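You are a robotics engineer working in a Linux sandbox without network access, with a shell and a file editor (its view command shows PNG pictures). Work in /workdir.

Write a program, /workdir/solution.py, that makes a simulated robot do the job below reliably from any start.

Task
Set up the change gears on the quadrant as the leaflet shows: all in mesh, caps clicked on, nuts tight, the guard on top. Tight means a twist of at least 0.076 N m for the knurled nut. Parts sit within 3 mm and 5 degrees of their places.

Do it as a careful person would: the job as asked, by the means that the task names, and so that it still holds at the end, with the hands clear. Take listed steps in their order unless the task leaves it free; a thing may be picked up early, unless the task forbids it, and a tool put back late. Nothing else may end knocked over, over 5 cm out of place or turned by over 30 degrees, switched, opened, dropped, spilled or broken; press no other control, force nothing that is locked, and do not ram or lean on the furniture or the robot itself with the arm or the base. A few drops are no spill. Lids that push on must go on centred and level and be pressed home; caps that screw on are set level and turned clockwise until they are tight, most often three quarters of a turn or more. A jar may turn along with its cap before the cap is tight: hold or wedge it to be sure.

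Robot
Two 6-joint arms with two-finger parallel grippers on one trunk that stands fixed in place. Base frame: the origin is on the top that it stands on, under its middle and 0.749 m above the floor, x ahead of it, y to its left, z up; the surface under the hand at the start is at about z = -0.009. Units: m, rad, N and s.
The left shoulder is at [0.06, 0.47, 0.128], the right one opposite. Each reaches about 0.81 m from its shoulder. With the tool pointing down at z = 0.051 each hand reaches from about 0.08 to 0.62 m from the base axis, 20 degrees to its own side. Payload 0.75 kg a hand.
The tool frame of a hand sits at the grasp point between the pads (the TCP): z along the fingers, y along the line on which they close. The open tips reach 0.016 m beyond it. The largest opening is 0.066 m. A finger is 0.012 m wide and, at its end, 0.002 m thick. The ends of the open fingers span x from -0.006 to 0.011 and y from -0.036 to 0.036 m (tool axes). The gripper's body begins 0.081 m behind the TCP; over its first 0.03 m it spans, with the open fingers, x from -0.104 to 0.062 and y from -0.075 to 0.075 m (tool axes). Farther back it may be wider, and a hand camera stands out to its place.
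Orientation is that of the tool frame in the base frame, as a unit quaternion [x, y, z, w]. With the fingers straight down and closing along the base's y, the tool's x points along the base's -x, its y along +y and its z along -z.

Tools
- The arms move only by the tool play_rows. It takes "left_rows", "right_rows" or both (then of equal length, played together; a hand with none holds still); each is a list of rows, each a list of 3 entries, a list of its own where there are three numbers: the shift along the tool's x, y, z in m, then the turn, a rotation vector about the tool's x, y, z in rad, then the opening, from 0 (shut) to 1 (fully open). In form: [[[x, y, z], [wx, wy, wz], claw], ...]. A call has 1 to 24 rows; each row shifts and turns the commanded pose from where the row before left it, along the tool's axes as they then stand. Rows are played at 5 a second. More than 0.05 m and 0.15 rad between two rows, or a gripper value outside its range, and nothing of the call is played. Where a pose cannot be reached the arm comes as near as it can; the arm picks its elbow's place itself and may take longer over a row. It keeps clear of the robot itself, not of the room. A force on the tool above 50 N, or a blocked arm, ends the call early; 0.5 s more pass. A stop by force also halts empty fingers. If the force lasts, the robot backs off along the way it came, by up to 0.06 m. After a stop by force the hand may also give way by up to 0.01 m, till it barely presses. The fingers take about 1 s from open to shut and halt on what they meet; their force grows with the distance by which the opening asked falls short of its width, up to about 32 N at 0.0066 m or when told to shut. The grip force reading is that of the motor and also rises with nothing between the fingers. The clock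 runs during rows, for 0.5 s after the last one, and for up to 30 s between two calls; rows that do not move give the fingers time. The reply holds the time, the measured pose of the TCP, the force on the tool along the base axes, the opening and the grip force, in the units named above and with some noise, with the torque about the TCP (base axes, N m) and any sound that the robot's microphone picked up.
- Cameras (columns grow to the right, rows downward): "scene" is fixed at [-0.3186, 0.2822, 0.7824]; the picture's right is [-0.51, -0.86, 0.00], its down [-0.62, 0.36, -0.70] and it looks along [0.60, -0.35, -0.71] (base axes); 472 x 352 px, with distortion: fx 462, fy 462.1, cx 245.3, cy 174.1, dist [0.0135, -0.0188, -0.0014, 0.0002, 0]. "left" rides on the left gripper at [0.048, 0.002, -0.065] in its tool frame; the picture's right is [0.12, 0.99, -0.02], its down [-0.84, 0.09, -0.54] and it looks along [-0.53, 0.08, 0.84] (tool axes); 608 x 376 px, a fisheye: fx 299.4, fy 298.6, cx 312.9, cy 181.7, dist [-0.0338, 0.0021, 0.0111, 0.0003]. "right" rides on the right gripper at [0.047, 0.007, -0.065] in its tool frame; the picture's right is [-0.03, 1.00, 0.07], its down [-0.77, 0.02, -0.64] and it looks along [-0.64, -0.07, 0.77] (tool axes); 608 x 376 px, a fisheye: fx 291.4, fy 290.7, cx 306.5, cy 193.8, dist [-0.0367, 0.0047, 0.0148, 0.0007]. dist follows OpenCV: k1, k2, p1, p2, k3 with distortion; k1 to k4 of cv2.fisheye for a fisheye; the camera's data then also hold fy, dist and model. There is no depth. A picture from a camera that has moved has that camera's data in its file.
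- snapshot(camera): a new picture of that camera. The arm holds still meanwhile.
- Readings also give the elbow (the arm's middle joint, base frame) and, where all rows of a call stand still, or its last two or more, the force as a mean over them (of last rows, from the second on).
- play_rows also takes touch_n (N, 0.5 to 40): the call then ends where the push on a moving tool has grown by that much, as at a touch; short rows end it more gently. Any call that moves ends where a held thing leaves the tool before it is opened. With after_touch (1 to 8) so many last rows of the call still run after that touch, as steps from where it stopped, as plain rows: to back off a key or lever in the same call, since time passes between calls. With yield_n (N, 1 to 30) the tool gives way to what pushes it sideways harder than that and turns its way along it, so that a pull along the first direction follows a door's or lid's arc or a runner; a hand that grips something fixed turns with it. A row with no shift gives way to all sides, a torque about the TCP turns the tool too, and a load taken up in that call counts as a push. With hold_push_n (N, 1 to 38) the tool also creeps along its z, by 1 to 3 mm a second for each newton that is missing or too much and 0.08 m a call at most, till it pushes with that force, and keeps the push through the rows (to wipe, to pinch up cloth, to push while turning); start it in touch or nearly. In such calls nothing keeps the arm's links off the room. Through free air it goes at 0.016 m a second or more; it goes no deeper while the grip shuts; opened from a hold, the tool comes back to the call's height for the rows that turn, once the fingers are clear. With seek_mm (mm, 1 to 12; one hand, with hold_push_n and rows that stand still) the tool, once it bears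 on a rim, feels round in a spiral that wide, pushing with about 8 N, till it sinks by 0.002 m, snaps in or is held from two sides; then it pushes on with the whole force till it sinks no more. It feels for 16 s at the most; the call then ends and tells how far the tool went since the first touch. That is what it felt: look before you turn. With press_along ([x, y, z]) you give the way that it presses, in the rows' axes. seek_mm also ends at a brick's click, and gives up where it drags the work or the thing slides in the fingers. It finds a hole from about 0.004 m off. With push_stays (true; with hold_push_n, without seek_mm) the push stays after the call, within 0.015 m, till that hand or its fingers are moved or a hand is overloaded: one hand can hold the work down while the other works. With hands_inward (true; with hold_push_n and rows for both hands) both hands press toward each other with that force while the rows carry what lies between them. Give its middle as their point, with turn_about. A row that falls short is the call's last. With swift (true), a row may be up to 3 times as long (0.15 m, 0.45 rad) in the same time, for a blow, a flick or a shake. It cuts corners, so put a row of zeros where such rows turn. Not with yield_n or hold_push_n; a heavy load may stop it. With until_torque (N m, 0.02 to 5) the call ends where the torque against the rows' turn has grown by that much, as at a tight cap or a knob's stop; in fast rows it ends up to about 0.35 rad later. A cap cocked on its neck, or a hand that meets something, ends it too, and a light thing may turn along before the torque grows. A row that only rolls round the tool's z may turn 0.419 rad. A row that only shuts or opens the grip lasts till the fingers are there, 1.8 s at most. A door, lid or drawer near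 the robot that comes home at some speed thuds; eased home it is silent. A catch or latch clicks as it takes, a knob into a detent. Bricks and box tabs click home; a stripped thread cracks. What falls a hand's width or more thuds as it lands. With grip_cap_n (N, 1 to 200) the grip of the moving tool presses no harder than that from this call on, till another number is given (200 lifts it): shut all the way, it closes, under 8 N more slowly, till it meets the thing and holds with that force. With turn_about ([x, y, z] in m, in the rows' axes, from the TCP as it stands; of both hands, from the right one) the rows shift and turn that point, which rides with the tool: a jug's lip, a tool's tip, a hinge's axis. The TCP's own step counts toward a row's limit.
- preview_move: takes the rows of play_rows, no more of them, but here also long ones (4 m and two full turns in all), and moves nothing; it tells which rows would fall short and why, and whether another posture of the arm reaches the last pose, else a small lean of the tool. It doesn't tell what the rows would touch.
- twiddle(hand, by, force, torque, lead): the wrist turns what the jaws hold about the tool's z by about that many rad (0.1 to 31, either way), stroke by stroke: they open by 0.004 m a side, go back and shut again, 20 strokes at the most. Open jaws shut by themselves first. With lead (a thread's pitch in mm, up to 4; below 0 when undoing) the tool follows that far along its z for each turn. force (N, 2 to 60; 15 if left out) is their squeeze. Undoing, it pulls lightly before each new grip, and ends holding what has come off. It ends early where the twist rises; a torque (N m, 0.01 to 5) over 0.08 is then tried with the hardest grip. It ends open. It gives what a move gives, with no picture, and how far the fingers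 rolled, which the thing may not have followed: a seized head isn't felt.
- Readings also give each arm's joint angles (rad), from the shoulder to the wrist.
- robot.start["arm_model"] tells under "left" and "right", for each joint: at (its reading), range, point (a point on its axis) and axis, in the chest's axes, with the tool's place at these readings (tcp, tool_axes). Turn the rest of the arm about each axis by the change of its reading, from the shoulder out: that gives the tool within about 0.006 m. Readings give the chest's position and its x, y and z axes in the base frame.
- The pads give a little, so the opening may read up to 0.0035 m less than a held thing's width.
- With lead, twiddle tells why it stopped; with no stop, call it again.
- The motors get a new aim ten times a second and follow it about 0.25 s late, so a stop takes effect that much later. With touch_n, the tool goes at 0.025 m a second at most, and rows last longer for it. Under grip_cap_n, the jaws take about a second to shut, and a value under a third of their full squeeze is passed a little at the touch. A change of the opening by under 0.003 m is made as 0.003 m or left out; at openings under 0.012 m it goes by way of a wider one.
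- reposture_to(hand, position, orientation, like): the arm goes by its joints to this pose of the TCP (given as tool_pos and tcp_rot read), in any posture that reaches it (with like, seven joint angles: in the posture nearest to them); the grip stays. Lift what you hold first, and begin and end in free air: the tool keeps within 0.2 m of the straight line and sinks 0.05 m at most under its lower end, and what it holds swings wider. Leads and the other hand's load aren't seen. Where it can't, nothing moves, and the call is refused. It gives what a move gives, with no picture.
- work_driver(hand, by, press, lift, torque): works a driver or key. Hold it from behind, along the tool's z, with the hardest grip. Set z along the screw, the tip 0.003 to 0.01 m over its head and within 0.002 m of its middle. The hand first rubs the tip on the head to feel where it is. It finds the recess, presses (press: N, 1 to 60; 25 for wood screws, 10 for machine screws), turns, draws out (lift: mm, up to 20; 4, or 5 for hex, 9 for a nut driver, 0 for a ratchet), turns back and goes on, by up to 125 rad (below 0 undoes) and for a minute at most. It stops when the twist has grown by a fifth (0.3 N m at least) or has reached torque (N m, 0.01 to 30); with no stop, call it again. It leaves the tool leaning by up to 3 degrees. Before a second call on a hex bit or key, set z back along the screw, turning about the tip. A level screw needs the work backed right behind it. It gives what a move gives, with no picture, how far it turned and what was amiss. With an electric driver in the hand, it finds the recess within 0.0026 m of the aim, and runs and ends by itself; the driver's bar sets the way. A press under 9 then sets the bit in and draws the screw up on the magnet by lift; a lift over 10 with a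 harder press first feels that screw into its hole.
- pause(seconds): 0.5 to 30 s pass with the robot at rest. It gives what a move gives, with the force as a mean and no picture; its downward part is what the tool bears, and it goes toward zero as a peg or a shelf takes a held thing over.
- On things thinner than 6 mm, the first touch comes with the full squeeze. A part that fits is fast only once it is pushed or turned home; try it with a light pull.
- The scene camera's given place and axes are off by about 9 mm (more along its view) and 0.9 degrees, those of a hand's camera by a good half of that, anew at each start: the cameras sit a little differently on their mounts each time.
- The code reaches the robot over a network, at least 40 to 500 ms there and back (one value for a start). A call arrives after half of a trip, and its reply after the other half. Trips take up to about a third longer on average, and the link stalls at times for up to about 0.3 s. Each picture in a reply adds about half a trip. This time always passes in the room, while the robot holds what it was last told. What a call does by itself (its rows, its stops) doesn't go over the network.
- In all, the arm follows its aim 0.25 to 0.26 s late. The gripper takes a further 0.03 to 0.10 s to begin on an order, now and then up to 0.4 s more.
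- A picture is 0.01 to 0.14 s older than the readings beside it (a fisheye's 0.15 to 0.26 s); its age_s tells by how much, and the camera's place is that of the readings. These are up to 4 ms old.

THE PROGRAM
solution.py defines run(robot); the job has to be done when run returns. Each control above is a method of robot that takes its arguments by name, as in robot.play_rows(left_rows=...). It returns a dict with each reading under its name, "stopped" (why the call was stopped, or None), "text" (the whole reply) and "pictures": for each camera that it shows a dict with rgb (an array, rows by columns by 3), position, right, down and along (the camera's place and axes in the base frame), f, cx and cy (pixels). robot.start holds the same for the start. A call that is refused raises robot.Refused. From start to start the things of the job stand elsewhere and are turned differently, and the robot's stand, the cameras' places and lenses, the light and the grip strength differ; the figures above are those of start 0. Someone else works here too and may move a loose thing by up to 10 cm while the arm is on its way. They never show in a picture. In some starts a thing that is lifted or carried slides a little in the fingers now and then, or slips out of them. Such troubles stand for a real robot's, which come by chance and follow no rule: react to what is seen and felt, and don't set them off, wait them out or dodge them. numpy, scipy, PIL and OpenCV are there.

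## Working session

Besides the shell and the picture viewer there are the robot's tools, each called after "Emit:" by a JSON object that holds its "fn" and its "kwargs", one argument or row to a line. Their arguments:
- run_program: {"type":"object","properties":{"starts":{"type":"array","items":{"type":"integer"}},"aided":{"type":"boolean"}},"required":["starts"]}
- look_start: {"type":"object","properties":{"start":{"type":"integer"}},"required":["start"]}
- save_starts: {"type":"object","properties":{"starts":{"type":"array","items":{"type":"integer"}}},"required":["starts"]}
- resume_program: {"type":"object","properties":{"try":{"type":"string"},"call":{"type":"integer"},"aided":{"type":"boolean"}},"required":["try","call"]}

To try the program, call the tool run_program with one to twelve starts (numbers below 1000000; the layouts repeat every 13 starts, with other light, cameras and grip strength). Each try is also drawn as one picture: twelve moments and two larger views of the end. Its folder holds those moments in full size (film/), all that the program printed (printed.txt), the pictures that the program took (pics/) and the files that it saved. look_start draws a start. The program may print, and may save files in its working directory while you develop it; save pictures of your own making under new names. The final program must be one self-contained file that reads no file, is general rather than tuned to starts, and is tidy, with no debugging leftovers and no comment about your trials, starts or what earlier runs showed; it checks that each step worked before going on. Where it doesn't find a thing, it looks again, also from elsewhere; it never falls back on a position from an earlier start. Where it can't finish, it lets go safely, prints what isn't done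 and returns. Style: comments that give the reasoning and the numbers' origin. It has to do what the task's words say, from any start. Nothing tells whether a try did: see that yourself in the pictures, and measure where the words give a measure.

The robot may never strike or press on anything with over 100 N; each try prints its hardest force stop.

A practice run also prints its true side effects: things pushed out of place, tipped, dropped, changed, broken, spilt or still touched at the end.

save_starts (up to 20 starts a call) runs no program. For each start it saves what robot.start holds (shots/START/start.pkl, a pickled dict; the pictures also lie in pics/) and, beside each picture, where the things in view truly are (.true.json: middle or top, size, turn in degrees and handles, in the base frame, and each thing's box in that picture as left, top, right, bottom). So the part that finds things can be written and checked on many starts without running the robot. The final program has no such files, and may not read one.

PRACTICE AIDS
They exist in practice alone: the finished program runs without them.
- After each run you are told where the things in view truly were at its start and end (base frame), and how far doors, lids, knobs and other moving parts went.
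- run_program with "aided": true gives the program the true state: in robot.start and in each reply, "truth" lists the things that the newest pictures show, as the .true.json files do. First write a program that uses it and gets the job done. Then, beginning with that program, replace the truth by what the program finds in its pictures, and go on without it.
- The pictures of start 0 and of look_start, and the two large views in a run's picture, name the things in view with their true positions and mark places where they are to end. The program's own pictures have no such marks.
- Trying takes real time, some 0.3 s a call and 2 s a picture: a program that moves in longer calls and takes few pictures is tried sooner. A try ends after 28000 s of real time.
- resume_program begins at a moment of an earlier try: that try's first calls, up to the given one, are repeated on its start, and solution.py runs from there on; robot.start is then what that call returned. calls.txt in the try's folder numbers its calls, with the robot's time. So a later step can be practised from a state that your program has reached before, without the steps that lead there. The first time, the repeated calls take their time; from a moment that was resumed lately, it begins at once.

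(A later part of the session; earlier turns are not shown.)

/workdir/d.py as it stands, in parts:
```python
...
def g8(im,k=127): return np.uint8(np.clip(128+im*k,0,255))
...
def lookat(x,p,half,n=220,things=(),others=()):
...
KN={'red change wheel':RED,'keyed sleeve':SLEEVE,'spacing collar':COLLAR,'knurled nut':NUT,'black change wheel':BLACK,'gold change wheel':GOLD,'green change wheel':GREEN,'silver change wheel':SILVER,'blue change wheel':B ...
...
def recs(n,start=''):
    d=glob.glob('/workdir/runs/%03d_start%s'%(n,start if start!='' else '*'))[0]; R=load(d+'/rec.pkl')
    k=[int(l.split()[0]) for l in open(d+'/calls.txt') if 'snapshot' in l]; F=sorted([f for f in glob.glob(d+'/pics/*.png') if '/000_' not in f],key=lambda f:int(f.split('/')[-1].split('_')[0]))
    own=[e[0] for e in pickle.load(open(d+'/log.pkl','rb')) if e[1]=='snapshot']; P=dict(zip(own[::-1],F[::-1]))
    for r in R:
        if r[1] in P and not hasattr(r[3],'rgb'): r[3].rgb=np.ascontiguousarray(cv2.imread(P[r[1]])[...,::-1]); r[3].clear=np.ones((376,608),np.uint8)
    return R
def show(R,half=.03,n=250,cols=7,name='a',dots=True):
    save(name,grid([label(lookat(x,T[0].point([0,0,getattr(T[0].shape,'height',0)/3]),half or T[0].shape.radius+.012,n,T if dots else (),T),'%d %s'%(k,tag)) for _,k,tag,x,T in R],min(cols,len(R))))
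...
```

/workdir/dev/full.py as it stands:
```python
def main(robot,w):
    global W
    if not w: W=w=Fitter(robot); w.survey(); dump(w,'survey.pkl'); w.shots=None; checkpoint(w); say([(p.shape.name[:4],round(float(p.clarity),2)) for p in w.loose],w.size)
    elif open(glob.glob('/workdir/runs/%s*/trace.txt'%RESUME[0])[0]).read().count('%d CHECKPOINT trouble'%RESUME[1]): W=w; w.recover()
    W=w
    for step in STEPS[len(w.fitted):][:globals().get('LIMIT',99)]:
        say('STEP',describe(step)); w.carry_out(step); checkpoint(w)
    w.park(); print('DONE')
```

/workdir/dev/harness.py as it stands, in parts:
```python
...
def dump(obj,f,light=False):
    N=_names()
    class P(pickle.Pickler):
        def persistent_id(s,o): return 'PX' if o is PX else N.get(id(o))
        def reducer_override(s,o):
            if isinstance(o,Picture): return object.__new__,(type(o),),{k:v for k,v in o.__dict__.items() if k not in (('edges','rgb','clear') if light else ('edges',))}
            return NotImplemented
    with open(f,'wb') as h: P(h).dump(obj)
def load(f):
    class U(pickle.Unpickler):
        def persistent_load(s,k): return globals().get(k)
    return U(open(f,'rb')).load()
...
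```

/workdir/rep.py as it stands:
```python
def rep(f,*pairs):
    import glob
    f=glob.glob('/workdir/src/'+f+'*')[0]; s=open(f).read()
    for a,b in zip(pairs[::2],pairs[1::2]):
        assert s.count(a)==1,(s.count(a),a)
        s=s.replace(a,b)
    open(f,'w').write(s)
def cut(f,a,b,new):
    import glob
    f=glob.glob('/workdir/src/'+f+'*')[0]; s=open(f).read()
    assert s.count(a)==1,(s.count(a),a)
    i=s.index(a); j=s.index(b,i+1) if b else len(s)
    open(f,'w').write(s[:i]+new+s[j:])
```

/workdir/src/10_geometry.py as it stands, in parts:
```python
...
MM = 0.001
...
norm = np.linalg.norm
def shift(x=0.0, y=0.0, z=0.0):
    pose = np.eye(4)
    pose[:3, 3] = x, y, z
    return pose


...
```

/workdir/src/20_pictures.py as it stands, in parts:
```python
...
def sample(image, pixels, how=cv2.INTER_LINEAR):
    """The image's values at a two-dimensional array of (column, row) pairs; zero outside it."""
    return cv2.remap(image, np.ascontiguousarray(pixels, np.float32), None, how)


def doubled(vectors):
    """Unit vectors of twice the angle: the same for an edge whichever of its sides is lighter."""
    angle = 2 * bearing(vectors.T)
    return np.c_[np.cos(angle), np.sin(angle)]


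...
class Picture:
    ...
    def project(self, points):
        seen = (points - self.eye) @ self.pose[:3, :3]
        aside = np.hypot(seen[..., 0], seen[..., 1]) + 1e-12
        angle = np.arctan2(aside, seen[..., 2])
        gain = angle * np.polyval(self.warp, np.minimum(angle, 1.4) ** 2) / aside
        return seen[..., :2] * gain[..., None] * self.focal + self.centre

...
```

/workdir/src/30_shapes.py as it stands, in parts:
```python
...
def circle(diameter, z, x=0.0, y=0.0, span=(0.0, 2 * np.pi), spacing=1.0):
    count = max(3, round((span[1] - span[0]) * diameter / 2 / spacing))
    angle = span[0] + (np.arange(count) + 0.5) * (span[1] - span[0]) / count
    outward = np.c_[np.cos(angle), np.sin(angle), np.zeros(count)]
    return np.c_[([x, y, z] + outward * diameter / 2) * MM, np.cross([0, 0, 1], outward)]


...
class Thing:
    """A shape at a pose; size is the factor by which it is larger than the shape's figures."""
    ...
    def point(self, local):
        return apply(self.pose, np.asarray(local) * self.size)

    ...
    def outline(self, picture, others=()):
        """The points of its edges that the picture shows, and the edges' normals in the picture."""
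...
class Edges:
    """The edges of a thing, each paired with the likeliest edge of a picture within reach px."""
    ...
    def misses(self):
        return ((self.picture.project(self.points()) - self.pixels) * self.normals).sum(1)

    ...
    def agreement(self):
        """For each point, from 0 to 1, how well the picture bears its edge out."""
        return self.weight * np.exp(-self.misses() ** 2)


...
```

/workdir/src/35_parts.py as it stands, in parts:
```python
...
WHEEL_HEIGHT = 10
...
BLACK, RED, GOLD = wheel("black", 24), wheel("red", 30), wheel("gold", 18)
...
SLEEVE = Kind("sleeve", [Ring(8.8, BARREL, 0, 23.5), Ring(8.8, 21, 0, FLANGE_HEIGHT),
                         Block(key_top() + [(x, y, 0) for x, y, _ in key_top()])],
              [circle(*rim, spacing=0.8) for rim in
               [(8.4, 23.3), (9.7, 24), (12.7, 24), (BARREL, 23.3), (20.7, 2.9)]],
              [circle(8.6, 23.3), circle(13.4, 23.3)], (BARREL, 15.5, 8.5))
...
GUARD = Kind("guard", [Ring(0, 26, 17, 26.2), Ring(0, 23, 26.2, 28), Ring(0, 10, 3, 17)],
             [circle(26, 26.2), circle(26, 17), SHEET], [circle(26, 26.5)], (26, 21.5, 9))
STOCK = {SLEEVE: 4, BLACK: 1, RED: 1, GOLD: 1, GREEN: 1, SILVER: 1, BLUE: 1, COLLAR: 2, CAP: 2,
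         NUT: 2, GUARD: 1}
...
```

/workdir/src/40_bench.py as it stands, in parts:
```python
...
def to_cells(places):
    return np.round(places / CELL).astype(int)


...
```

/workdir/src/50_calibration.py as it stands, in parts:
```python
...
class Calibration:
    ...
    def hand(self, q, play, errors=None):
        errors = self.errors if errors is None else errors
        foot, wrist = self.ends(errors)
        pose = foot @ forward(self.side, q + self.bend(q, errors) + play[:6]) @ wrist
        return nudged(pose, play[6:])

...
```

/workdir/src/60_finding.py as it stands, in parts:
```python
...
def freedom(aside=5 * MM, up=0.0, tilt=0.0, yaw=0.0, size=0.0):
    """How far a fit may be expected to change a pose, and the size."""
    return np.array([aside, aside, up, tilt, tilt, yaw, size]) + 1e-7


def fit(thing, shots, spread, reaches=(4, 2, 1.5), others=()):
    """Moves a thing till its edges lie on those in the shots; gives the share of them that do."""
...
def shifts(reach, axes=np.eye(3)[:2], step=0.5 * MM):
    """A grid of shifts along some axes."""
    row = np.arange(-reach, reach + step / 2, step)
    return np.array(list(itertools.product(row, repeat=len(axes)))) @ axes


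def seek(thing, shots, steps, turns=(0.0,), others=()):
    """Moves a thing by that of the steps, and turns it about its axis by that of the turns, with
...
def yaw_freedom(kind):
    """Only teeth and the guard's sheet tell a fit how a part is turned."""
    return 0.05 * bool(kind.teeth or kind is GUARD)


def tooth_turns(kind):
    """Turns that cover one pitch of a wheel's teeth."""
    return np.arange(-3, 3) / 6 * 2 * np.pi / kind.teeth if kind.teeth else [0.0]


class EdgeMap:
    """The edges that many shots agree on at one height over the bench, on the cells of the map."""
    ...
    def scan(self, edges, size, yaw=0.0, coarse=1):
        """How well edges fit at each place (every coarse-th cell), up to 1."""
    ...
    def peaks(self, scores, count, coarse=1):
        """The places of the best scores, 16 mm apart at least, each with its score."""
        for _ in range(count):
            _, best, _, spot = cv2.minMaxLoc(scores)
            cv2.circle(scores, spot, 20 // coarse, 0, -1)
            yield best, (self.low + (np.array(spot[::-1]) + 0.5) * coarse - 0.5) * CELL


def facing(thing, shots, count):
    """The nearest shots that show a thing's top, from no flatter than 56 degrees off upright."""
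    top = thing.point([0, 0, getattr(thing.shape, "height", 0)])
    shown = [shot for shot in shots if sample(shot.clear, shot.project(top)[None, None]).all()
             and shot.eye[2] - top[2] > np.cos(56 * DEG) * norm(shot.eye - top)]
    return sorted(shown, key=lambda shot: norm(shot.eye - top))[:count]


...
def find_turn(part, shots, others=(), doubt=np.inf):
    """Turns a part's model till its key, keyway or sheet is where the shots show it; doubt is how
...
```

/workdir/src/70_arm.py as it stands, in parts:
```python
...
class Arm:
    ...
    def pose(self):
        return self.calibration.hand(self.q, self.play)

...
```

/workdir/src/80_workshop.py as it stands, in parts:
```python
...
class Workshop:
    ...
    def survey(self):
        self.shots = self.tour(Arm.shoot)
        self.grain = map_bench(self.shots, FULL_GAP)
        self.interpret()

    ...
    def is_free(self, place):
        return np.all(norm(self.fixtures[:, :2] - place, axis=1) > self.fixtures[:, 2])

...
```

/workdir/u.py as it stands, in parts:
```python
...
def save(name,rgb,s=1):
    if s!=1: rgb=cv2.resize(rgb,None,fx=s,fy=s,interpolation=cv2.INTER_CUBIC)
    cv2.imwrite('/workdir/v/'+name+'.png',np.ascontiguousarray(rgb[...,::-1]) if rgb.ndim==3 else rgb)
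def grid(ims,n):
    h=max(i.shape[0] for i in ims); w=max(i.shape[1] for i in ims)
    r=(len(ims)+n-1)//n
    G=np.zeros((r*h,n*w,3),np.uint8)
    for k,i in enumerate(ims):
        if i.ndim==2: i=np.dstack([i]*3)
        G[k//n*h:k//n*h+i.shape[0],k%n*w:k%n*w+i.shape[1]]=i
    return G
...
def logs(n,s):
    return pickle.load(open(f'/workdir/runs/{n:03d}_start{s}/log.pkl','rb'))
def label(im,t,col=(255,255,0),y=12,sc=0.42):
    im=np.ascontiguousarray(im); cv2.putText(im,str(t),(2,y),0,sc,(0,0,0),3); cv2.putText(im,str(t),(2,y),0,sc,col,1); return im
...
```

View /workdir/v/a.png

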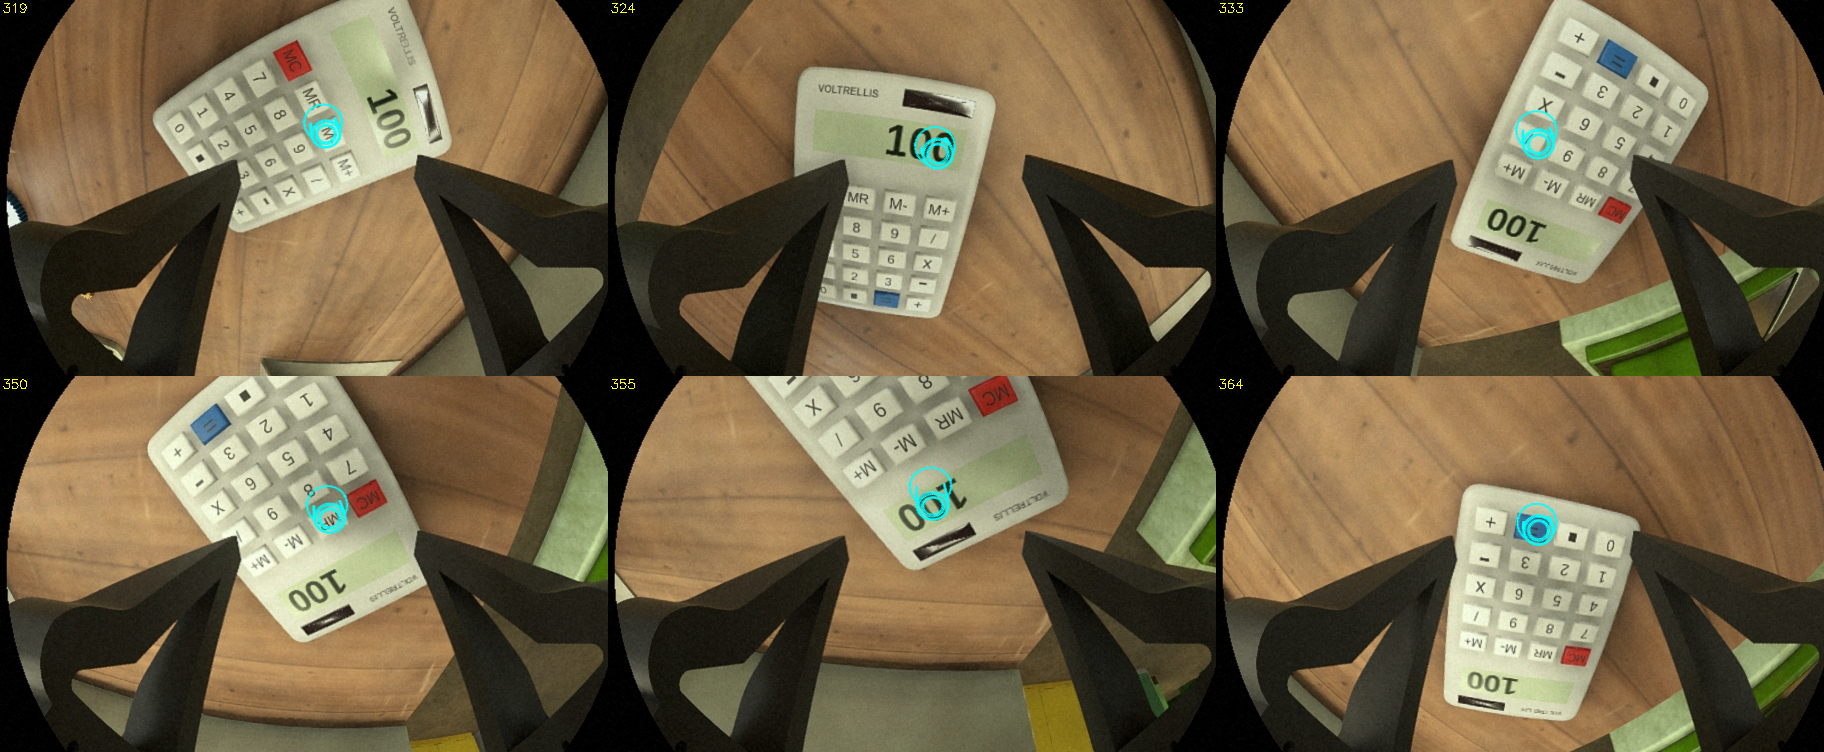

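```bash
cd /workdir && cat > /tmp/a.py <<'E'
exec(open('d.py').read())
def cands(shots,size,is_free):
    edge_maps,found={},[]
    for kind,count in STOCK.items():
        z=kind.face[0][0,2]
        if z not in edge_maps: edge_maps[z]=EdgeMap(shots,z*size,1.3*MM if z==WHEEL_HEIGHT*MM else .7*MM)
        scores=np.min([edge_maps[z].scan(e,size) for e in kind.face],0)
        for rank,(score,place) in enumerate(edge_maps[z].peaks(scores,count+20)):
            part=Thing(kind,shift(*place),size); near=facing(part,shots,5)
            if score>.1 and near and is_free(place):
                seek(part,near,shifts((3 if kind.teeth else 1)*MM),tooth_turns(kind))
                if kind is GUARD: part.pose=shift(*place); find_turn(part,near)
                c=fit(part,near,freedom(yaw=yaw_freedom(kind)),(1.5,1.5))
                o=seek(part,near,shifts(0))
                V=[Edges(x,part,[x.hand],1.5) for x in near]
                def al(e):
                    if not len(e.pixels): return np.zeros(0)
                    f=sample(e.picture.edges,e.pixels[None])[0]; return (f*doubled(e.normals)).sum(1)/(norm(f,axis=1)+1e-6)
                ag=np.concatenate([e.agreement() for e in V]); cs=np.concatenate([al(e) for e in V])
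                found.append(dict(k=kind.name,p=part.pose[:2,3],rank=rank,score=score,c=c,o=o,a1=(ag*cs).sum()/(len(ag)+10),a2=(ag*(2*np.maximum(cs,0)**2-1)).sum()/(len(ag)+10),n=len(near),d=norm(near[0].eye-part.pose[:3,3])))
    return found
out={}
for n,s in [(24,0),(24,3),(24,4),(24,6),(25,1),(25,2),(25,5),(25,7),(25,8)]:
    w=load('runs/%03d_start%d/survey.pkl'%(n,s))
    T={(u['name'],tuple(u['centre'])) for x in w.shots for u in x.truth if 'centre' in u}
    F=cands(w.shots,w.size,w.is_free)
    for f in F:
        nm,c=min(T,key=lambda t:norm(np.array(t[1][:2])-f['p'])); d=norm(np.array(c[:2])-f['p'])
        f['t']='true' if d<.017 and nm in KN and KN[nm].name==f['k'] else 'other' if d<.035 and nm in KN else 'false'
    out[s]=F; print(s,[(t[0],t[1][:2]) for t in T if t[0] not in KN])
pickle.dump(out,open('/tmp/cands.pkl','wb'))
E
python /tmp/a.py; cat > /tmp/b.py <<'E'
import pickle,numpy as np
O=pickle.load(open('/tmp/cands.pkl','rb')); F=[dict(f,s=s) for s in O for f in O[s]]
for k in ['sleeve','cap','nut','collar','guard','wheel']:
    print(k)
    for m in ('score','c','o','a1','a2'):
        g=lambda t:sorted(round(f[m]*100) for f in F if f['k'].endswith(k) and f['t']==t)
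        print('  ',m,'true',len(g('true')),g('true')[:7],'other',g('other')[-4:],'false',g('false')[-4:])
E
python /tmp/b.py
```

```text
0 []
3 []
4 []
6 []
1 []
2 []
5 []
7 []
8 [('calculator', (0.544, 0.47)), ('clipboard', (0.565, -0.49))]
sleeve
   score true 36 [38, 40, 43, 49, 50, 51, 52] other [34, 36, 38, 39] false [44, 44, 46, 46]
   c true 36 [45, 45, 54, 56, 57, 61, 61] other [33, 34, 34, 40] false [49, 49, 49, 50]
   o true 36 [42, 43, 44, 44, 46, 49, 50] other [30, 30, 45, 52] false [34, 36, 37, 44]
   a1 true 36 [32, 34, 38, 42, 42, 46, 46] other [16, 16, 25, 29] false [28, 28, 28, 29]
   a2 true 36 [16, 18, 20, 20, 23, 23, 24] other [5, 6, 15, 16] false [7, 7, 7, 7]
cap
   score true 14 [87, 89, 90, 90, 90, 90, 91] other [76, 77, 77, 78] false [88, 90, 91, 93]
   c true 14 [57, 58, 62, 62, 63, 63, 64] other [55, 55, 56, 56] false [57, 63, 67, 67]
   o true 14 [79, 80, 82, 82, 82, 83, 83] other [68, 68, 68, 71] false [84, 88, 89, 90]
   a1 true 14 [53, 55, 58, 59, 59, 60, 60] other [44, 45, 46, 48] false [55, 59, 64, 65]
   a2 true 14 [45, 48, 50, 50, 51, 52, 53] other [30, 31, 32, 33] false [50, 51, 59, 59]
nut
   score true 18 [59, 59, 62, 66, 68, 68, 69] other [28, 28, 30, 31] false [33, 34, 35, 37]
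   c true 18 [47, 52, 53, 54, 57, 60, 62] other [33, 36, 37, 44] false [43, 43, 44, 46]
   o true 18 [51, 53, 53, 59, 60, 63, 63] other [42, 42, 42, 47] false [32, 32, 33, 34]
   a1 true 18 [43, 48, 49, 50, 50, 54, 55] other [21, 23, 24, 29] false [21, 21, 21, 21]
   a2 true 18 [36, 37, 39, 42, 43, 43, 43] other [11, 14, 14, 17] false [6, 7, 7, 7]
collar
   score true 18 [69, 74, 75, 77, 77, 79, 80] other [73, 77, 77, 78] false [59, 67, 69, 77]
   c true 18 [69, 70, 70, 71, 71, 72, 72] other [61, 62, 65, 66] false [42, 43, 43, 48]
   o true 18 [67, 69, 70, 72, 73, 73, 73] other [55, 56, 57, 58] false [49, 50, 51, 62]
   a1 true 18 [64, 65, 65, 66, 66, 67, 67] other [43, 43, 48, 49] false [26, 26, 32, 33]
   a2 true 18 [55, 55, 58, 58, 58, 58, 59] other [21, 21, 28, 33] false [11, 14, 23, 25]
guard
   score true 9 [81, 83, 87, 87, 88, 88, 89] other [54, 54, 56, 71] false [37, 37, 37, 39]
   c true 9 [48, 50, 51, 51, 51, 52, 53] other [24, 27, 27, 28] false [30, 34, 34, 36]
   o true 9 [48, 50, 51, 52, 53, 53, 54] other [24, 26, 27, 28] false [19, 19, 20, 22]
   a1 true 9 [43, 45, 46, 46, 47, 47, 47] other [17, 18, 19, 24] false [15, 15, 17, 22]
   a2 true 9 [36, 36, 36, 36, 37, 38, 40] other [10, 11, 12, 21] false [3, 3, 3, 7]
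wheel
   score true 77 [14, 14, 16, 16, 16, 16, 16] other [83, 83, 84, 84] false [42, 45, 46, 53]
   c true 77 [10, 13, 13, 15, 16, 19, 19] other [54, 55, 57, 61] false [41, 41, 42, 43]
   o true 77 [1, 1, 2, 2, 2, 3, 3] other [34, 34, 35, 36] false [20, 21, 21, 24]
   a1 true 77 [1, 2, 3, 3, 3, 3, 4] other [31, 33, 35, 37] false [15, 15, 16, 17]
   a2 true 77 [-11, -10, -9, -8, -8, -8, -8] other [20, 21, 24, 25] false [5, 5, 5, 7]
```

```bash
cd /workdir && cat > /tmp/b.py <<'E'
exec(open('d.py').read())
O=pickle.load(open('/tmp/cands.pkl','rb')); F=[dict(f,s=s) for s in O for f in O[s]]
RUN={0:24,3:24,4:24,6:24}
T=sorted([f for f in F if f['k']=='sleeve' and f['t']=='true'],key=lambda f:f['a1'])[:3]
T+=sorted([f for f in F if f['k']=='sleeve' and f['t']=='other'],key=lambda f:-f['a1'])[:1]
print([(f['s'],f['p'],round(f['a1'],2)) for f in sorted([f for f in F if f['k']=='cap' and f['t']=='false'],key=lambda f:-f['a1'])[:9]])
ims=[]
for f in T:
    w=load('runs/%03d_start%d/survey.pkl'%(RUN.get(f['s'],25),f['s'])); p=Thing(SLEEVE,shift(*f['p']),w.size); print(f['s'],f['p'],f['a1'])
    near=facing(p,w.shots,5)
    ims+=[lookat(x,p.point([0,0,.012]),.02,170,[p] if d else ()) for d in (0,1) for x in near]+[np.zeros((9,9,3),np.uint8)]*(10-2*len(near)); del w
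save('a',grid(ims,10))
E
python /tmp/b.py
```

```text
[(0, array([ 0.12, -0.12]), np.float64(0.65)), (1, array([ 0.13, -0.18]), np.float64(0.64)), (3, array([ 0.21, -0.29]), np.float64(0.59)), (5, array([ 0.11, -0.1 ]), np.float64(0.55)), (2, array([0.58, 0.49]), np.float64(0.34)), (2, array([0.57, 0.47]), np.float64(0.33)), (2, array([0.57, 0.45]), np.float64(0.29)), (7, array([0.55, 0.48]), np.float64(0.29)), (2, array([0.51, 0.45]), np.float64(0.26))]
7 [ 0.18 -0.12] 0.32269878188378753
7 [ 0.17 -0.06] 0.3391159830185235
7 [ 0.19 -0.21] 0.3772454409330613
7 [0.09 0.14] 0.28600050856051873
```

View /workdir/v/a.png

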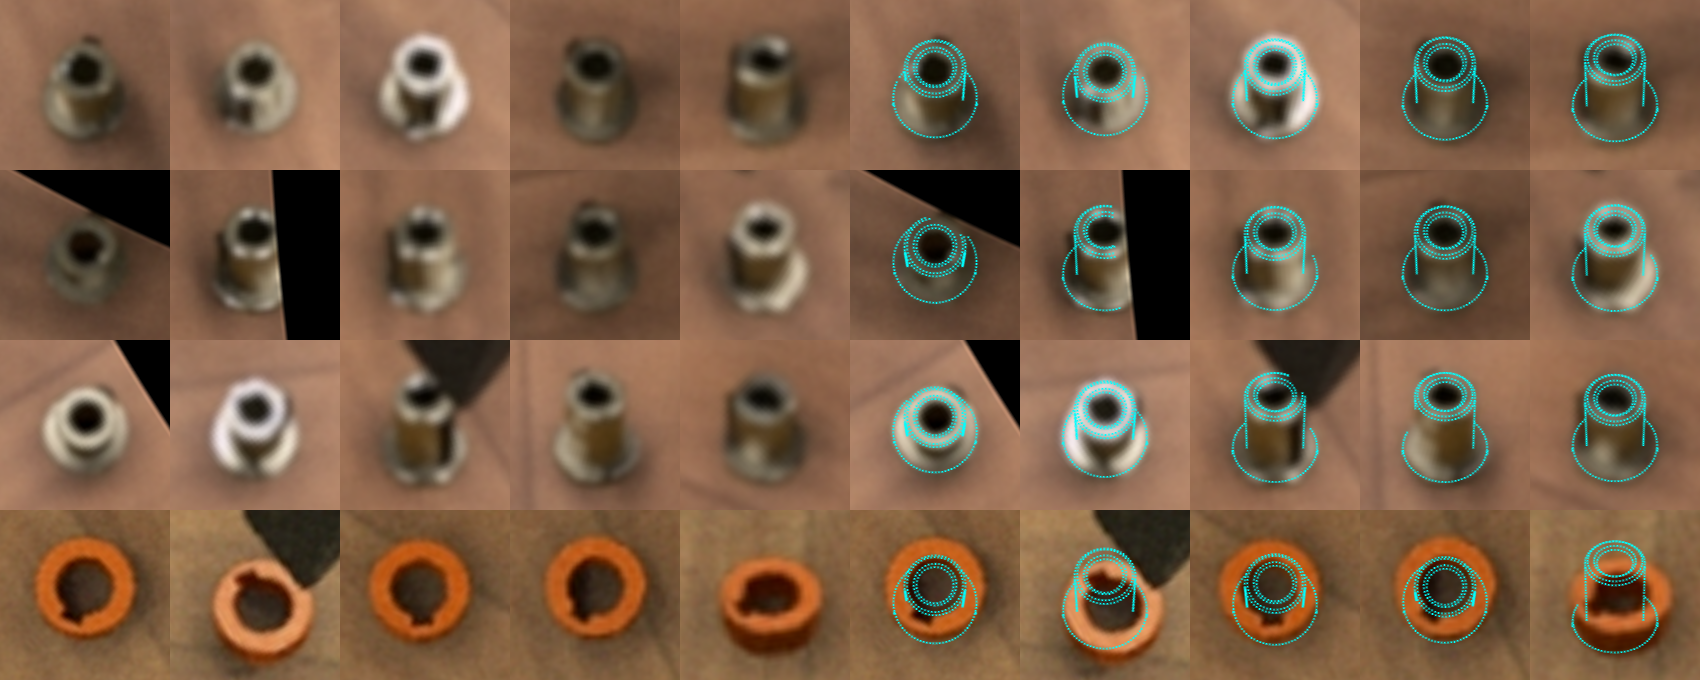

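```bash
cd /workdir && python - <<'E'
from rep import *
rep('30','''        """For each point, from 0 to 1, how well the picture bears its edge out."""
        return self.weight * np.exp(-self.misses() ** 2)
''','''        """For each point, up to 1, how well the picture bears its edge out. Edges that run across
        it count against it, so that the mean is about 0 on busy print."""
        if not len(self.pixels):
            return np.zeros(0)
        seen = sample(self.picture.edges, self.pixels[None])[0]
        parallel = (seen * doubled(self.normals)).sum(1) / (norm(seen, axis=1) + 1e-6)
        return self.weight * parallel * np.exp(-self.misses() ** 2)
''')
E
cat > /tmp/b.py <<'E'
exec(open('d.py').read())
O=pickle.load(open('/tmp/cands.pkl','rb'))
RUN={0:24,3:24,4:24,6:24}; W=collections.defaultdict(list); C=collections.defaultdict(list); ims=[]
for s in O:
    w=load('runs/%03d_start%d/survey.pkl'%(RUN.get(s,25),s)); g=w.grain
    for f in O[s]:
        if f['a1']>.22:
            cells=to_cells(f['p']+circle(76,0,spacing=4)[:,:2])-g.low; cells=np.clip(cells,0,np.array(g.weight.shape)-1)
            W[f['t'] if f['a1']<.5 or f['t']!='false' else 'true'].append(round((g.weight[tuple(cells.T)]>0).mean()*100))
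    if s in (7,2,8): ims.append(cv2.resize(np.uint8(g8(g.image)*(g.weight>0))[::-1,::-1],None,fx=.27,fy=.27,interpolation=cv2.INTER_AREA))
    q=w.quadrant; del w
    for r in recs(RUN.get(s,25),s):
        if r[2] in('ex','held'):
            t=r[4][0]; a=Edges(r[3],t,[r[3].hand,q],1.5).agreement(); r[3].__dict__.pop('edges',0)
            C[r[2],t.shape.name[-5:] if t.shape is not BLACK else 'black'].append((round(a.sum()/(len(a)+10)*100),s,r[0]))
print('true',sorted(W['true'])[:12],'false',sorted(W['false'])[-12:])
for k in sorted(C): v=sorted(C[k]); print(k,len(v),'med',v[len(v)//2][0],' '.join('%d(%d:%d)'%x for x in v[:10 if k[1]=='leeve' else 4]))
save('a',np.hstack(ims))
E
python /tmp/b.py
```

```text
true [15, 55, 58, 62, 63, 67, 67, 70, 73, 73, 77, 78] false [33, 33, 35, 35, 35, 42, 45, 45, 57, 58, 100, 100]
('ex', 'black') 27 med 54 33(2:377) 38(6:434) 39(2:370) 40(2:372)
('ex', 'cap') 45 med 66 55(5:1117) 57(5:1110) 58(5:1112) 59(3:947)
('ex', 'guard') 24 med 40 36(4:1228) 36(8:1267) 36(8:1269) 36(8:1273)
('ex', 'leeve') 142 med 54 0(0:265) 10(7:350) 12(7:333) 13(7:319) 13(7:364) 16(7:355) 17(7:324) 29(8:289) 31(8:279) 32(5:314)
('ex', 'nut') 47 med 67 3(3:1002) 45(2:933) 45(8:1027) 47(8:1029)
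('ex', 'ollar') 51 med 63 50(2:712) 51(6:814) 51(8:853) 52(2:770)
('ex', 'wheel') 135 med 68 5(5:459) 44(1:462) 47(1:455) 48(1:457)
('held', 'black') 25 med 51 27(1:376) 30(6:511) 33(8:508) 37(3:502)
('held', 'cap') 45 med 52 30(3:893) 31(3:898) 35(3:950) 37(3:915)
('held', 'guard') 21 med 40 30(8:1276) 32(0:1688) 34(2:1145) 34(8:1281)
('held', 'leeve') 128 med 42 28(6:301) 31(6:169) 31(6:211) 31(6:276) 32(4:209) 32(7:237) 32(8:451) 33(3:372) 33(8:317) 34(0:257)
('held', 'nut') 44 med 56 44(2:941) 44(2:1050) 45(2:1039) 45(8:1037)
('held', 'ollar') 53 med 55 31(6:917) 40(4:851) 41(6:880) 41(6:886)
('held', 'wheel') 128 med 59 25(0:1058) 29(2:520) 29(8:612) 32(6:623)
```

View /workdir/v/a.png

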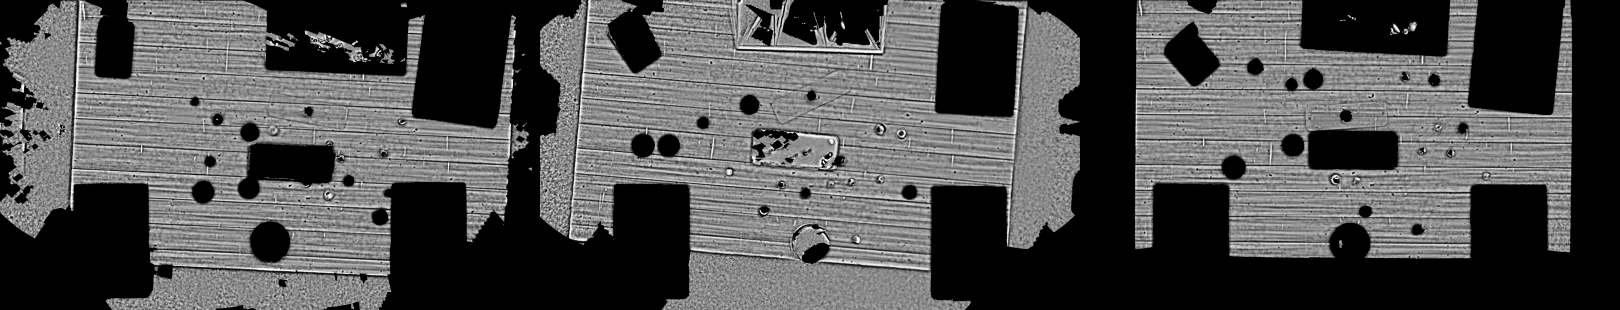

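```bash
cd /workdir && ./tl 25 8 321 331 420; echo; ./tl 25 5 413 426 120;  ./tl 25 5 426 459 120 | grep -v key;  ./tl 25 5 515 519 420|grep '!'; echo; ./tl 25 8 900 921 200; echo; ./tl 25 2 618 630 110 | awk '!(($2=="down") && (last==$1)) {print} {if($2=="down") last=$1}'; echo; ./tl 25 7 270 276 110| uniq
```

```text
321 stud 0.51 0.51 [0.09 0.03 0.31 -0. -0. -0.]
321 CHECKPOINT t=468
321 STEP sleeve on stud 4
322 PLAN sleeve right 3.27 lean 12.0 [0.2 -0.4] [0.28 -0.06 0.01]
326 examine sleeve 0.5 0.16
326 turn 0.2 79.0
330 ! play_rows right hand out of reach, approached as far as the arm can: row 5 (row 5: the arm would meet the robot's body; short by 0.005 m and 0.0 rad)
330 TROUBLE a pose is out of the right reach
330 CHECKPOINT trouble t=488

416 examine red wheel 0.78 0.16
416 turn 0.51 0.04
418 examine red wheel 0.73 0.16
419 settle 0 [-0.29 0.68 0.26 0. -0. 0.]
422 examine red wheel 0.66 0.41
423 shut 48.0 47.0
425 held 0.38 0.62 [-2.37 0.05 -0.87 -8.49 -296.28 0.69]
425 TROUBLE the red wheel has swivelled in the fingers
425 CHECKPOINT trouble t=611
429 held 0.25 0.53 [-1.2 -0.09 -0.4 5.25 -247.35 7.81]
430 settle 0 [-0.56 0.09 0.07 0. 0. 0.]
436 rested -2.0 -0.91 31.34
454 PLAN red wheel left 5.41 lean 24.0 [0.2 0.47] [0.28 0.07 0.02]
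459 examine red wheel 0.11 0.17
459 TROUBLE the red wheel is not where it was
459 CHECKPOINT trouble t=674
519 ! play_rows left hand out of reach, approached as far as the arm can: row 6 (row 6: the arm would meet the robot's body; short by 0.007 m and 0.0 rad)

900 settle 1 [-2.31 0.94 -0.64 -0. -0. 0.]
902 settle 2 [1.34 -0.01 1.56 -0. 0. 0.]
905 examine cap 0.68 0.11
906 shut 19.03 17.8
908 held 0.54 0.54 [-1.02 0.1 -0.59 1.86 13.5 0.07]
911 settle 0 [-1.1 0.37 -0.29 -0. -0. 0.]
912 held 0.65 0.65 [0.23 -0.01 -0.59 1.58 -10.54 -0.11]
914 settle 0 [-1.52 -1.84 0.69 0. -0. 0.]
916 settle 1 [0.46 1.4 3.02 0. -0. 0.]
918 settle 2 [0.26 1.2 1.17 0. -0. 0.]
920 settle 3 [-0.78 -1.27 -5.46 0. 0. 0.]
920 TROUBLE the right hand stays 6 mm off its aim
920 CHECKPOINT trouble t=1469

618 down 13.09 [-0.13 0.26 13.21 2.89 -1.68 -5.37] -0.5
619 down 11.69 [0.03 0.08 11.64 2.61 -1.69 -5.03] 0.2
620 down 10.24 [0.16 0.12 11.51 2.71 -1.79 -4.88] 0.0
621 down 8.84 [0.2 0.6 8.52 3.78 -4.06 -5.73] 0.4
622 down 7.12 [0.27 0.62 7.23 3.51 -4.25 -5.48] 0.3
623 down 5.72 [0.33 0.5 5.71 4.59 -4.16 -5.52] 0.7
624 down 4.31 [0.27 0.49 4.49 4.29 -4.22 -5.41] 0.7
625 down 2.91 [0.34 0.49 3.96 4. -4.41 -5.26] -0.4
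626 down 1.51 [0.41 0.38 2.97 3.5 -4.64 -5.1] 0.8
627 down -0.89 [0.41 0.4 2.59 3.06 -4.83 -5.02] 5.1
628 down -3.29 [0.42 0.25 2.52 2.55 -5.01 -5.05] 5.3
629 down -5.69 [0.37 0.15 2.17 0.79 -5.66 -4.97] 13.4
629 STIR 0.4
630 down 1.67 [0.26 0.02 2.02 4.1 -2.64 2.5] 2.0

270 down 0.74 [1.52 3. 5.88 9.71 -8.71 6.07] 2.2
271 down -1.66 [1.64 2.89 3.99 9.41 -8.76 5.81] 1.6
272 down -4.06 [1.48 3.08 1.26 9.81 -9.2 6.] 3.2
273 held 0.53 0.53 [0.25 -0.03 -0.6 5.26 -12.3 -1.32]
273 RETRY the sleeve is seen off its seat
275 held 0.56 0.56 [-0.08 0.03 0.15 1. 1.05 -0.18]
```

```bash
cd /workdir && cat > /tmp/a.py <<'E'
exec(open('d.py').read())
R=[r for r in recs(25,5) if r[0] in (422,425,429,459)]+[r for r in recs(24,6) if r[0] in (434,437)]
for r in R: print(r[0],[(u['centre'],u['tilt']) for u in r[3].truth if KN.get(u['name']) is r[4][0].shape])
show(R,.06,300,6)
for k,name,kw,r in logs(25,5):
    if 420<=k<=440 and name=='play_rows': print(k,r['left_tool_pos'],r['left_wrist_force'],r['left_finger_gap'],r.get('heard',''))
for k,name,kw,r in logs(24,6):
    if 435<=k<=441 and name=='play_rows': print(k,len(kw['left_rows']),r['left_tool_pos'],r['left_wrist_force'],r['left_finger_gap'],r.get('heard',''))
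E
python /tmp/a.py
```

```text
422 [([0.186, 0.469, -0.001], 0)]
425 [([0.186, 0.468, 0.037], 18)]
429 [([0.186, 0.468, 0.018], 32)]
459 [([0.215, 0.519, -0.001], 0)]
434 [([0.032, 0.089, -0.004], 0)]
437 [([0.031, 0.087, 0.036], 0)]
420 [0.195, 0.4643, 0.0199] [2.3, 0.1, 3.1] 0.0559 
421 [0.1959, 0.4641, 0.0155] [2.6, 0.0, 5.4] 0.0559 
423 [0.1952, 0.4644, 0.0152] [4.7, -0.8, 4.7] 0.047 
424 [0.1946, 0.4643, 0.0544] [1.7, 0.1, -12.3] 0.047 
426 [0.1943, 0.4643, 0.0885] [0.5, -1.4, -6.8] 0.047 
427 [0.1948, 0.4643, 0.0886] [-5.7, 0.6, -2.2] 0.047 
428 [0.1944, 0.4644, 0.0354] [0.5, 0.0, 3.2] 0.047 
430 [0.1959, 0.464, 0.0263] [1.8, 0.5, 8.7] 0.047 
431 [0.1969, 0.4642, 0.0245] [2.9, -0.1, 9.4] 0.047 
432 [0.1975, 0.464, 0.0221] [4.7, 0.0, 9.2] 0.047 
433 [0.1972, 0.464, 0.0193] [3.1, 0.7, 7.2] 0.047 
434 [0.1977, 0.4639, 0.0175] [3.9, 0.1, 8.9] 0.047 
435 [0.1964, 0.4641, 0.0157] [2.5, 0.1, 8.7] 0.047 
436 [0.1965, 0.4639, 0.015] [2.8, -1.2, 17.9] 0.047 
437 [0.1965, 0.4639, 0.015] [-1.5, -0.9, 5.1] 0.047 
438 [0.1965, 0.4641, 0.015] [-0.5, 0.4, 1.4] 0.0559 
439 [0.1962, 0.4643, 0.0557] [-0.7, 0.7, -5.6] 0.0559 
435 3 [0.0395, 0.097, 0.0095] [0.9, 3.7, 4.0] 0.0377 
436 7 [0.0385, 0.0952, 0.0497] [-0.7, -0.8, -6.9] 0.0377 
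438 8 [0.038, 0.0942, 0.1385] [0.1, -1.2, -5.5] 0.0377 
439 15 [0.2649, 0.2438, 0.1432] [0.5, -2.0, -4.0] 0.0377 
440 23 [0.2684, 0.2447, 0.1379] [1.9, -2.5, 2.3] 0.0 thud
441 3 [0.2682, 0.2445, 0.1379] [0.3, -0.8, 0.4] 0.0081 
```

View /workdir/v/a.png

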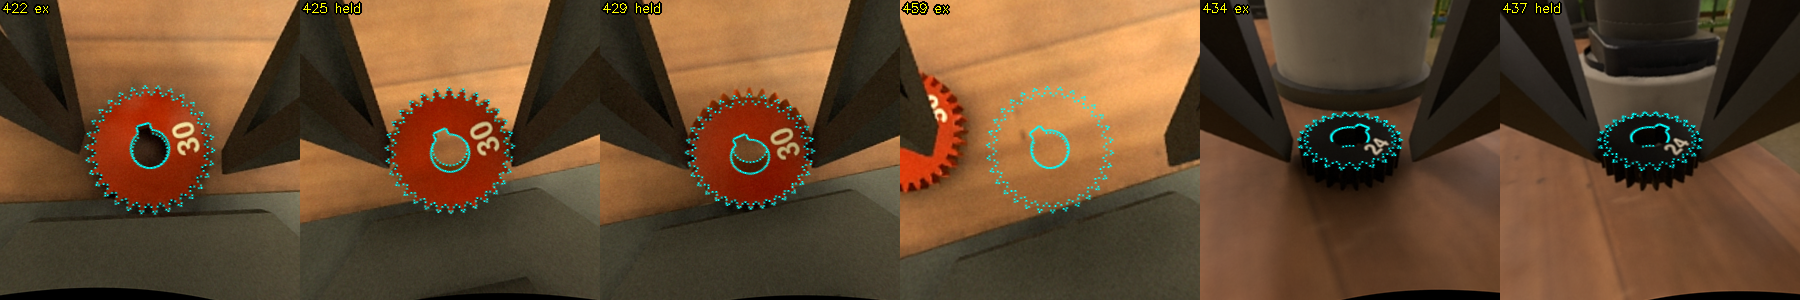

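```bash
cd /workdir && cat > off.py <<'E'
# lateral offset (hand axes) of each part once it is on its stud = the aiming error
import sys
exec(open('d.py').read())
import re
n=int(sys.argv[1])
for d in sorted(glob.glob('runs/%03d_start*'%n)):
    s=int(d.split('start')[1]); R=[r for r in load(d+'/rec.pkl') if r[2]=='held']; H={r[0]:r for r in R}; out=[]; prev=None
    for l in open(d+'/trace.txt'):
        p=l.replace('[',' ').replace(']',' ').split()
        if len(p)<2: continue
        if p[1]=='held' and prev and prev[1]=='down' and int(p[0]) in H:
            x=H[int(p[0])][3]; v=x.hand.pose[:3,:3].T@np.array([float(prev[3]),float(prev[4]),0])
            out.append('%s%s(%.1f,%.1f)'%(H[int(p[0])][4][0].shape.name[:3],x.calibration.side[0].upper(),v[0],v[1]))
        prev=p
    print(s,*out)
E
python off.py 25; ./tl 25 7 236 273 110 | awk '!(($2=="down") && (last==$1)) {print} {if($2=="down") last=$1}' | awk 'NR<12 || NR%3==0'; cat > /tmp/a.py <<'E'
exec(open('d.py').read())
R=[r for r in recs(25,7) if 236<r[0]<313 and r[2]=='held']
w=load('runs/025_start7/survey.pkl')
def over(x,T):
    im=x.rgb.copy()
    for t in T:
        for p in x.project(t.outline(x,[x.hand])[0]): cv2.circle(im,tuple(int(a*16) for a in p),6,(0,255,255),-1,cv2.LINE_AA,4)
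    return im
save('a',grid([label(over(r[3],r[4]+[w.quadrant,r[3].hand]),'%d %.1f'%(r[0],r[3].doubt*1000)) for r in R[1:4]],3))
E
python /tmp/a.py
```

```text
1 sleR(-0.2,0.3) sleR(-0.4,-0.2) sleR(-0.3,-0.2) sleR(-0.1,-0.1) blaL(-1.0,0.0) redL(-0.4,0.0) golL(-0.4,-0.3) greR(-0.3,-0.2) silR(0.2,0.5) bluL(-0.8,-0.4) colR(-0.2,-0.0) colR(-0.1,-0.6) capR(-0.5,0.5) capR(-0.2,-0.0) nutR(-0.6,0.1) nutR(-0.8,0.1) guaR(-0.3,0.3)
2 sleR(-0.4,0.1) sleR(0.3,0.1) sleR(0.1,-0.2) sleR(0.3,0.0) blaR(0.0,0.2) redL(-0.2,-0.2) golR(-0.9,0.5) greL(-0.8,0.0) silL(0.3,0.3) bluR(-0.3,0.2) colL(-0.5,-0.1) colR(-0.2,-0.1) capL(-0.5,-0.2) capR(-0.0,0.2) nutR(-0.6,0.2) nutR(-0.9,0.2) guaR(0.1,0.6)
5 sleL(-0.2,-0.1) sleL(-0.6,0.4) sleR(-0.9,-0.1) sleR(-0.5,-0.2) blaL(-0.9,-0.1) redL(1.4,-0.5) golL(0.2,-0.4) greL(-0.3,-0.6) silL(-1.0,-0.1) bluL(-0.6,-0.3) colL(0.0,-0.5) colR(-0.1,0.8) capL(-0.6,-0.1) capR(-0.5,-0.4) nutL(-0.6,0.1) nutR(-0.6,0.2) guaL(-0.4,-0.5)
7 sleL(-0.9,0.2) sleR(-3.3,-0.4) sleR(-2.9,-0.4)
8 sleL(1.2,0.1) sleR(-0.1,-0.4) sleR(0.1,-0.2) sleR(-0.2,0.4) blaL(0.5,-0.0) redL(-1.1,-0.3) golR(-0.5,-0.2) greL(-0.9,-0.4) silL(-0.8,-0.7) bluL(-0.7,-0.0) colR(0.1,-0.4) colL(-1.1,-0.1) capR(-0.0,0.4) capR(-0.2,-0.4) nutR(-0.8,-0.1) nutR(-0.6,0.4) guaL(-3.0,0.3)
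237 held 0.38 0.39 [-3.74 -0.55 3.35 24.25 13.19 -5.38]
242 settle 0 [-0.63 -0.85 -0.31 -0. 0. -0.]
243 held 0.53 0.53 [0.65 0.01 -1.36 -3.48 -8.96 0.6]
245 settle 0 [-0.39 -0.54 -1.3 -0. 0. -0.]
247 settle 1 [0.76 1.62 3.3 0. 0. -0.]
249 settle 2 [0.35 -1.34 -2.66 0. 0. -0.]
251 settle 3 [-1.4 2.11 1.86 0. -0. -0.]
253 settle 4 [-0.09 -1.41 -0.31 0. -0. -0.]
253 down inf [0.06 1.4 34.74 -0.5 1.06 4.16] 0.0
254 down 33.34 [-0.28 0.74 32.14 -1.82 1.67 4.] 1.3
255 down 30.74 [-0.05 1.54 31.74 1.96 -0.42 4.45] 1.0
256 down 29.34 [-0.51 1.14 29.41 1.4 0.27 4.42] 0.4
259 down 25.14 [0.07 2.18 27.55 6.71 -3.05 6.94] 0.1
262 down 19.94 [0.62 2.17 22.23 2.03 -3.08 7.45] 1.3
265 down 12.74 [1.08 2.78 15.46 3.96 -6.35 7.52] 1.9
268 down 5.54 [1.6 2.82 9.87 9.52 -9.21 6.37] 1.7
271 down -1.66 [1.64 2.89 3.99 9.41 -8.76 5.81] 1.6
273 RETRY the sleeve is seen off its seat
```

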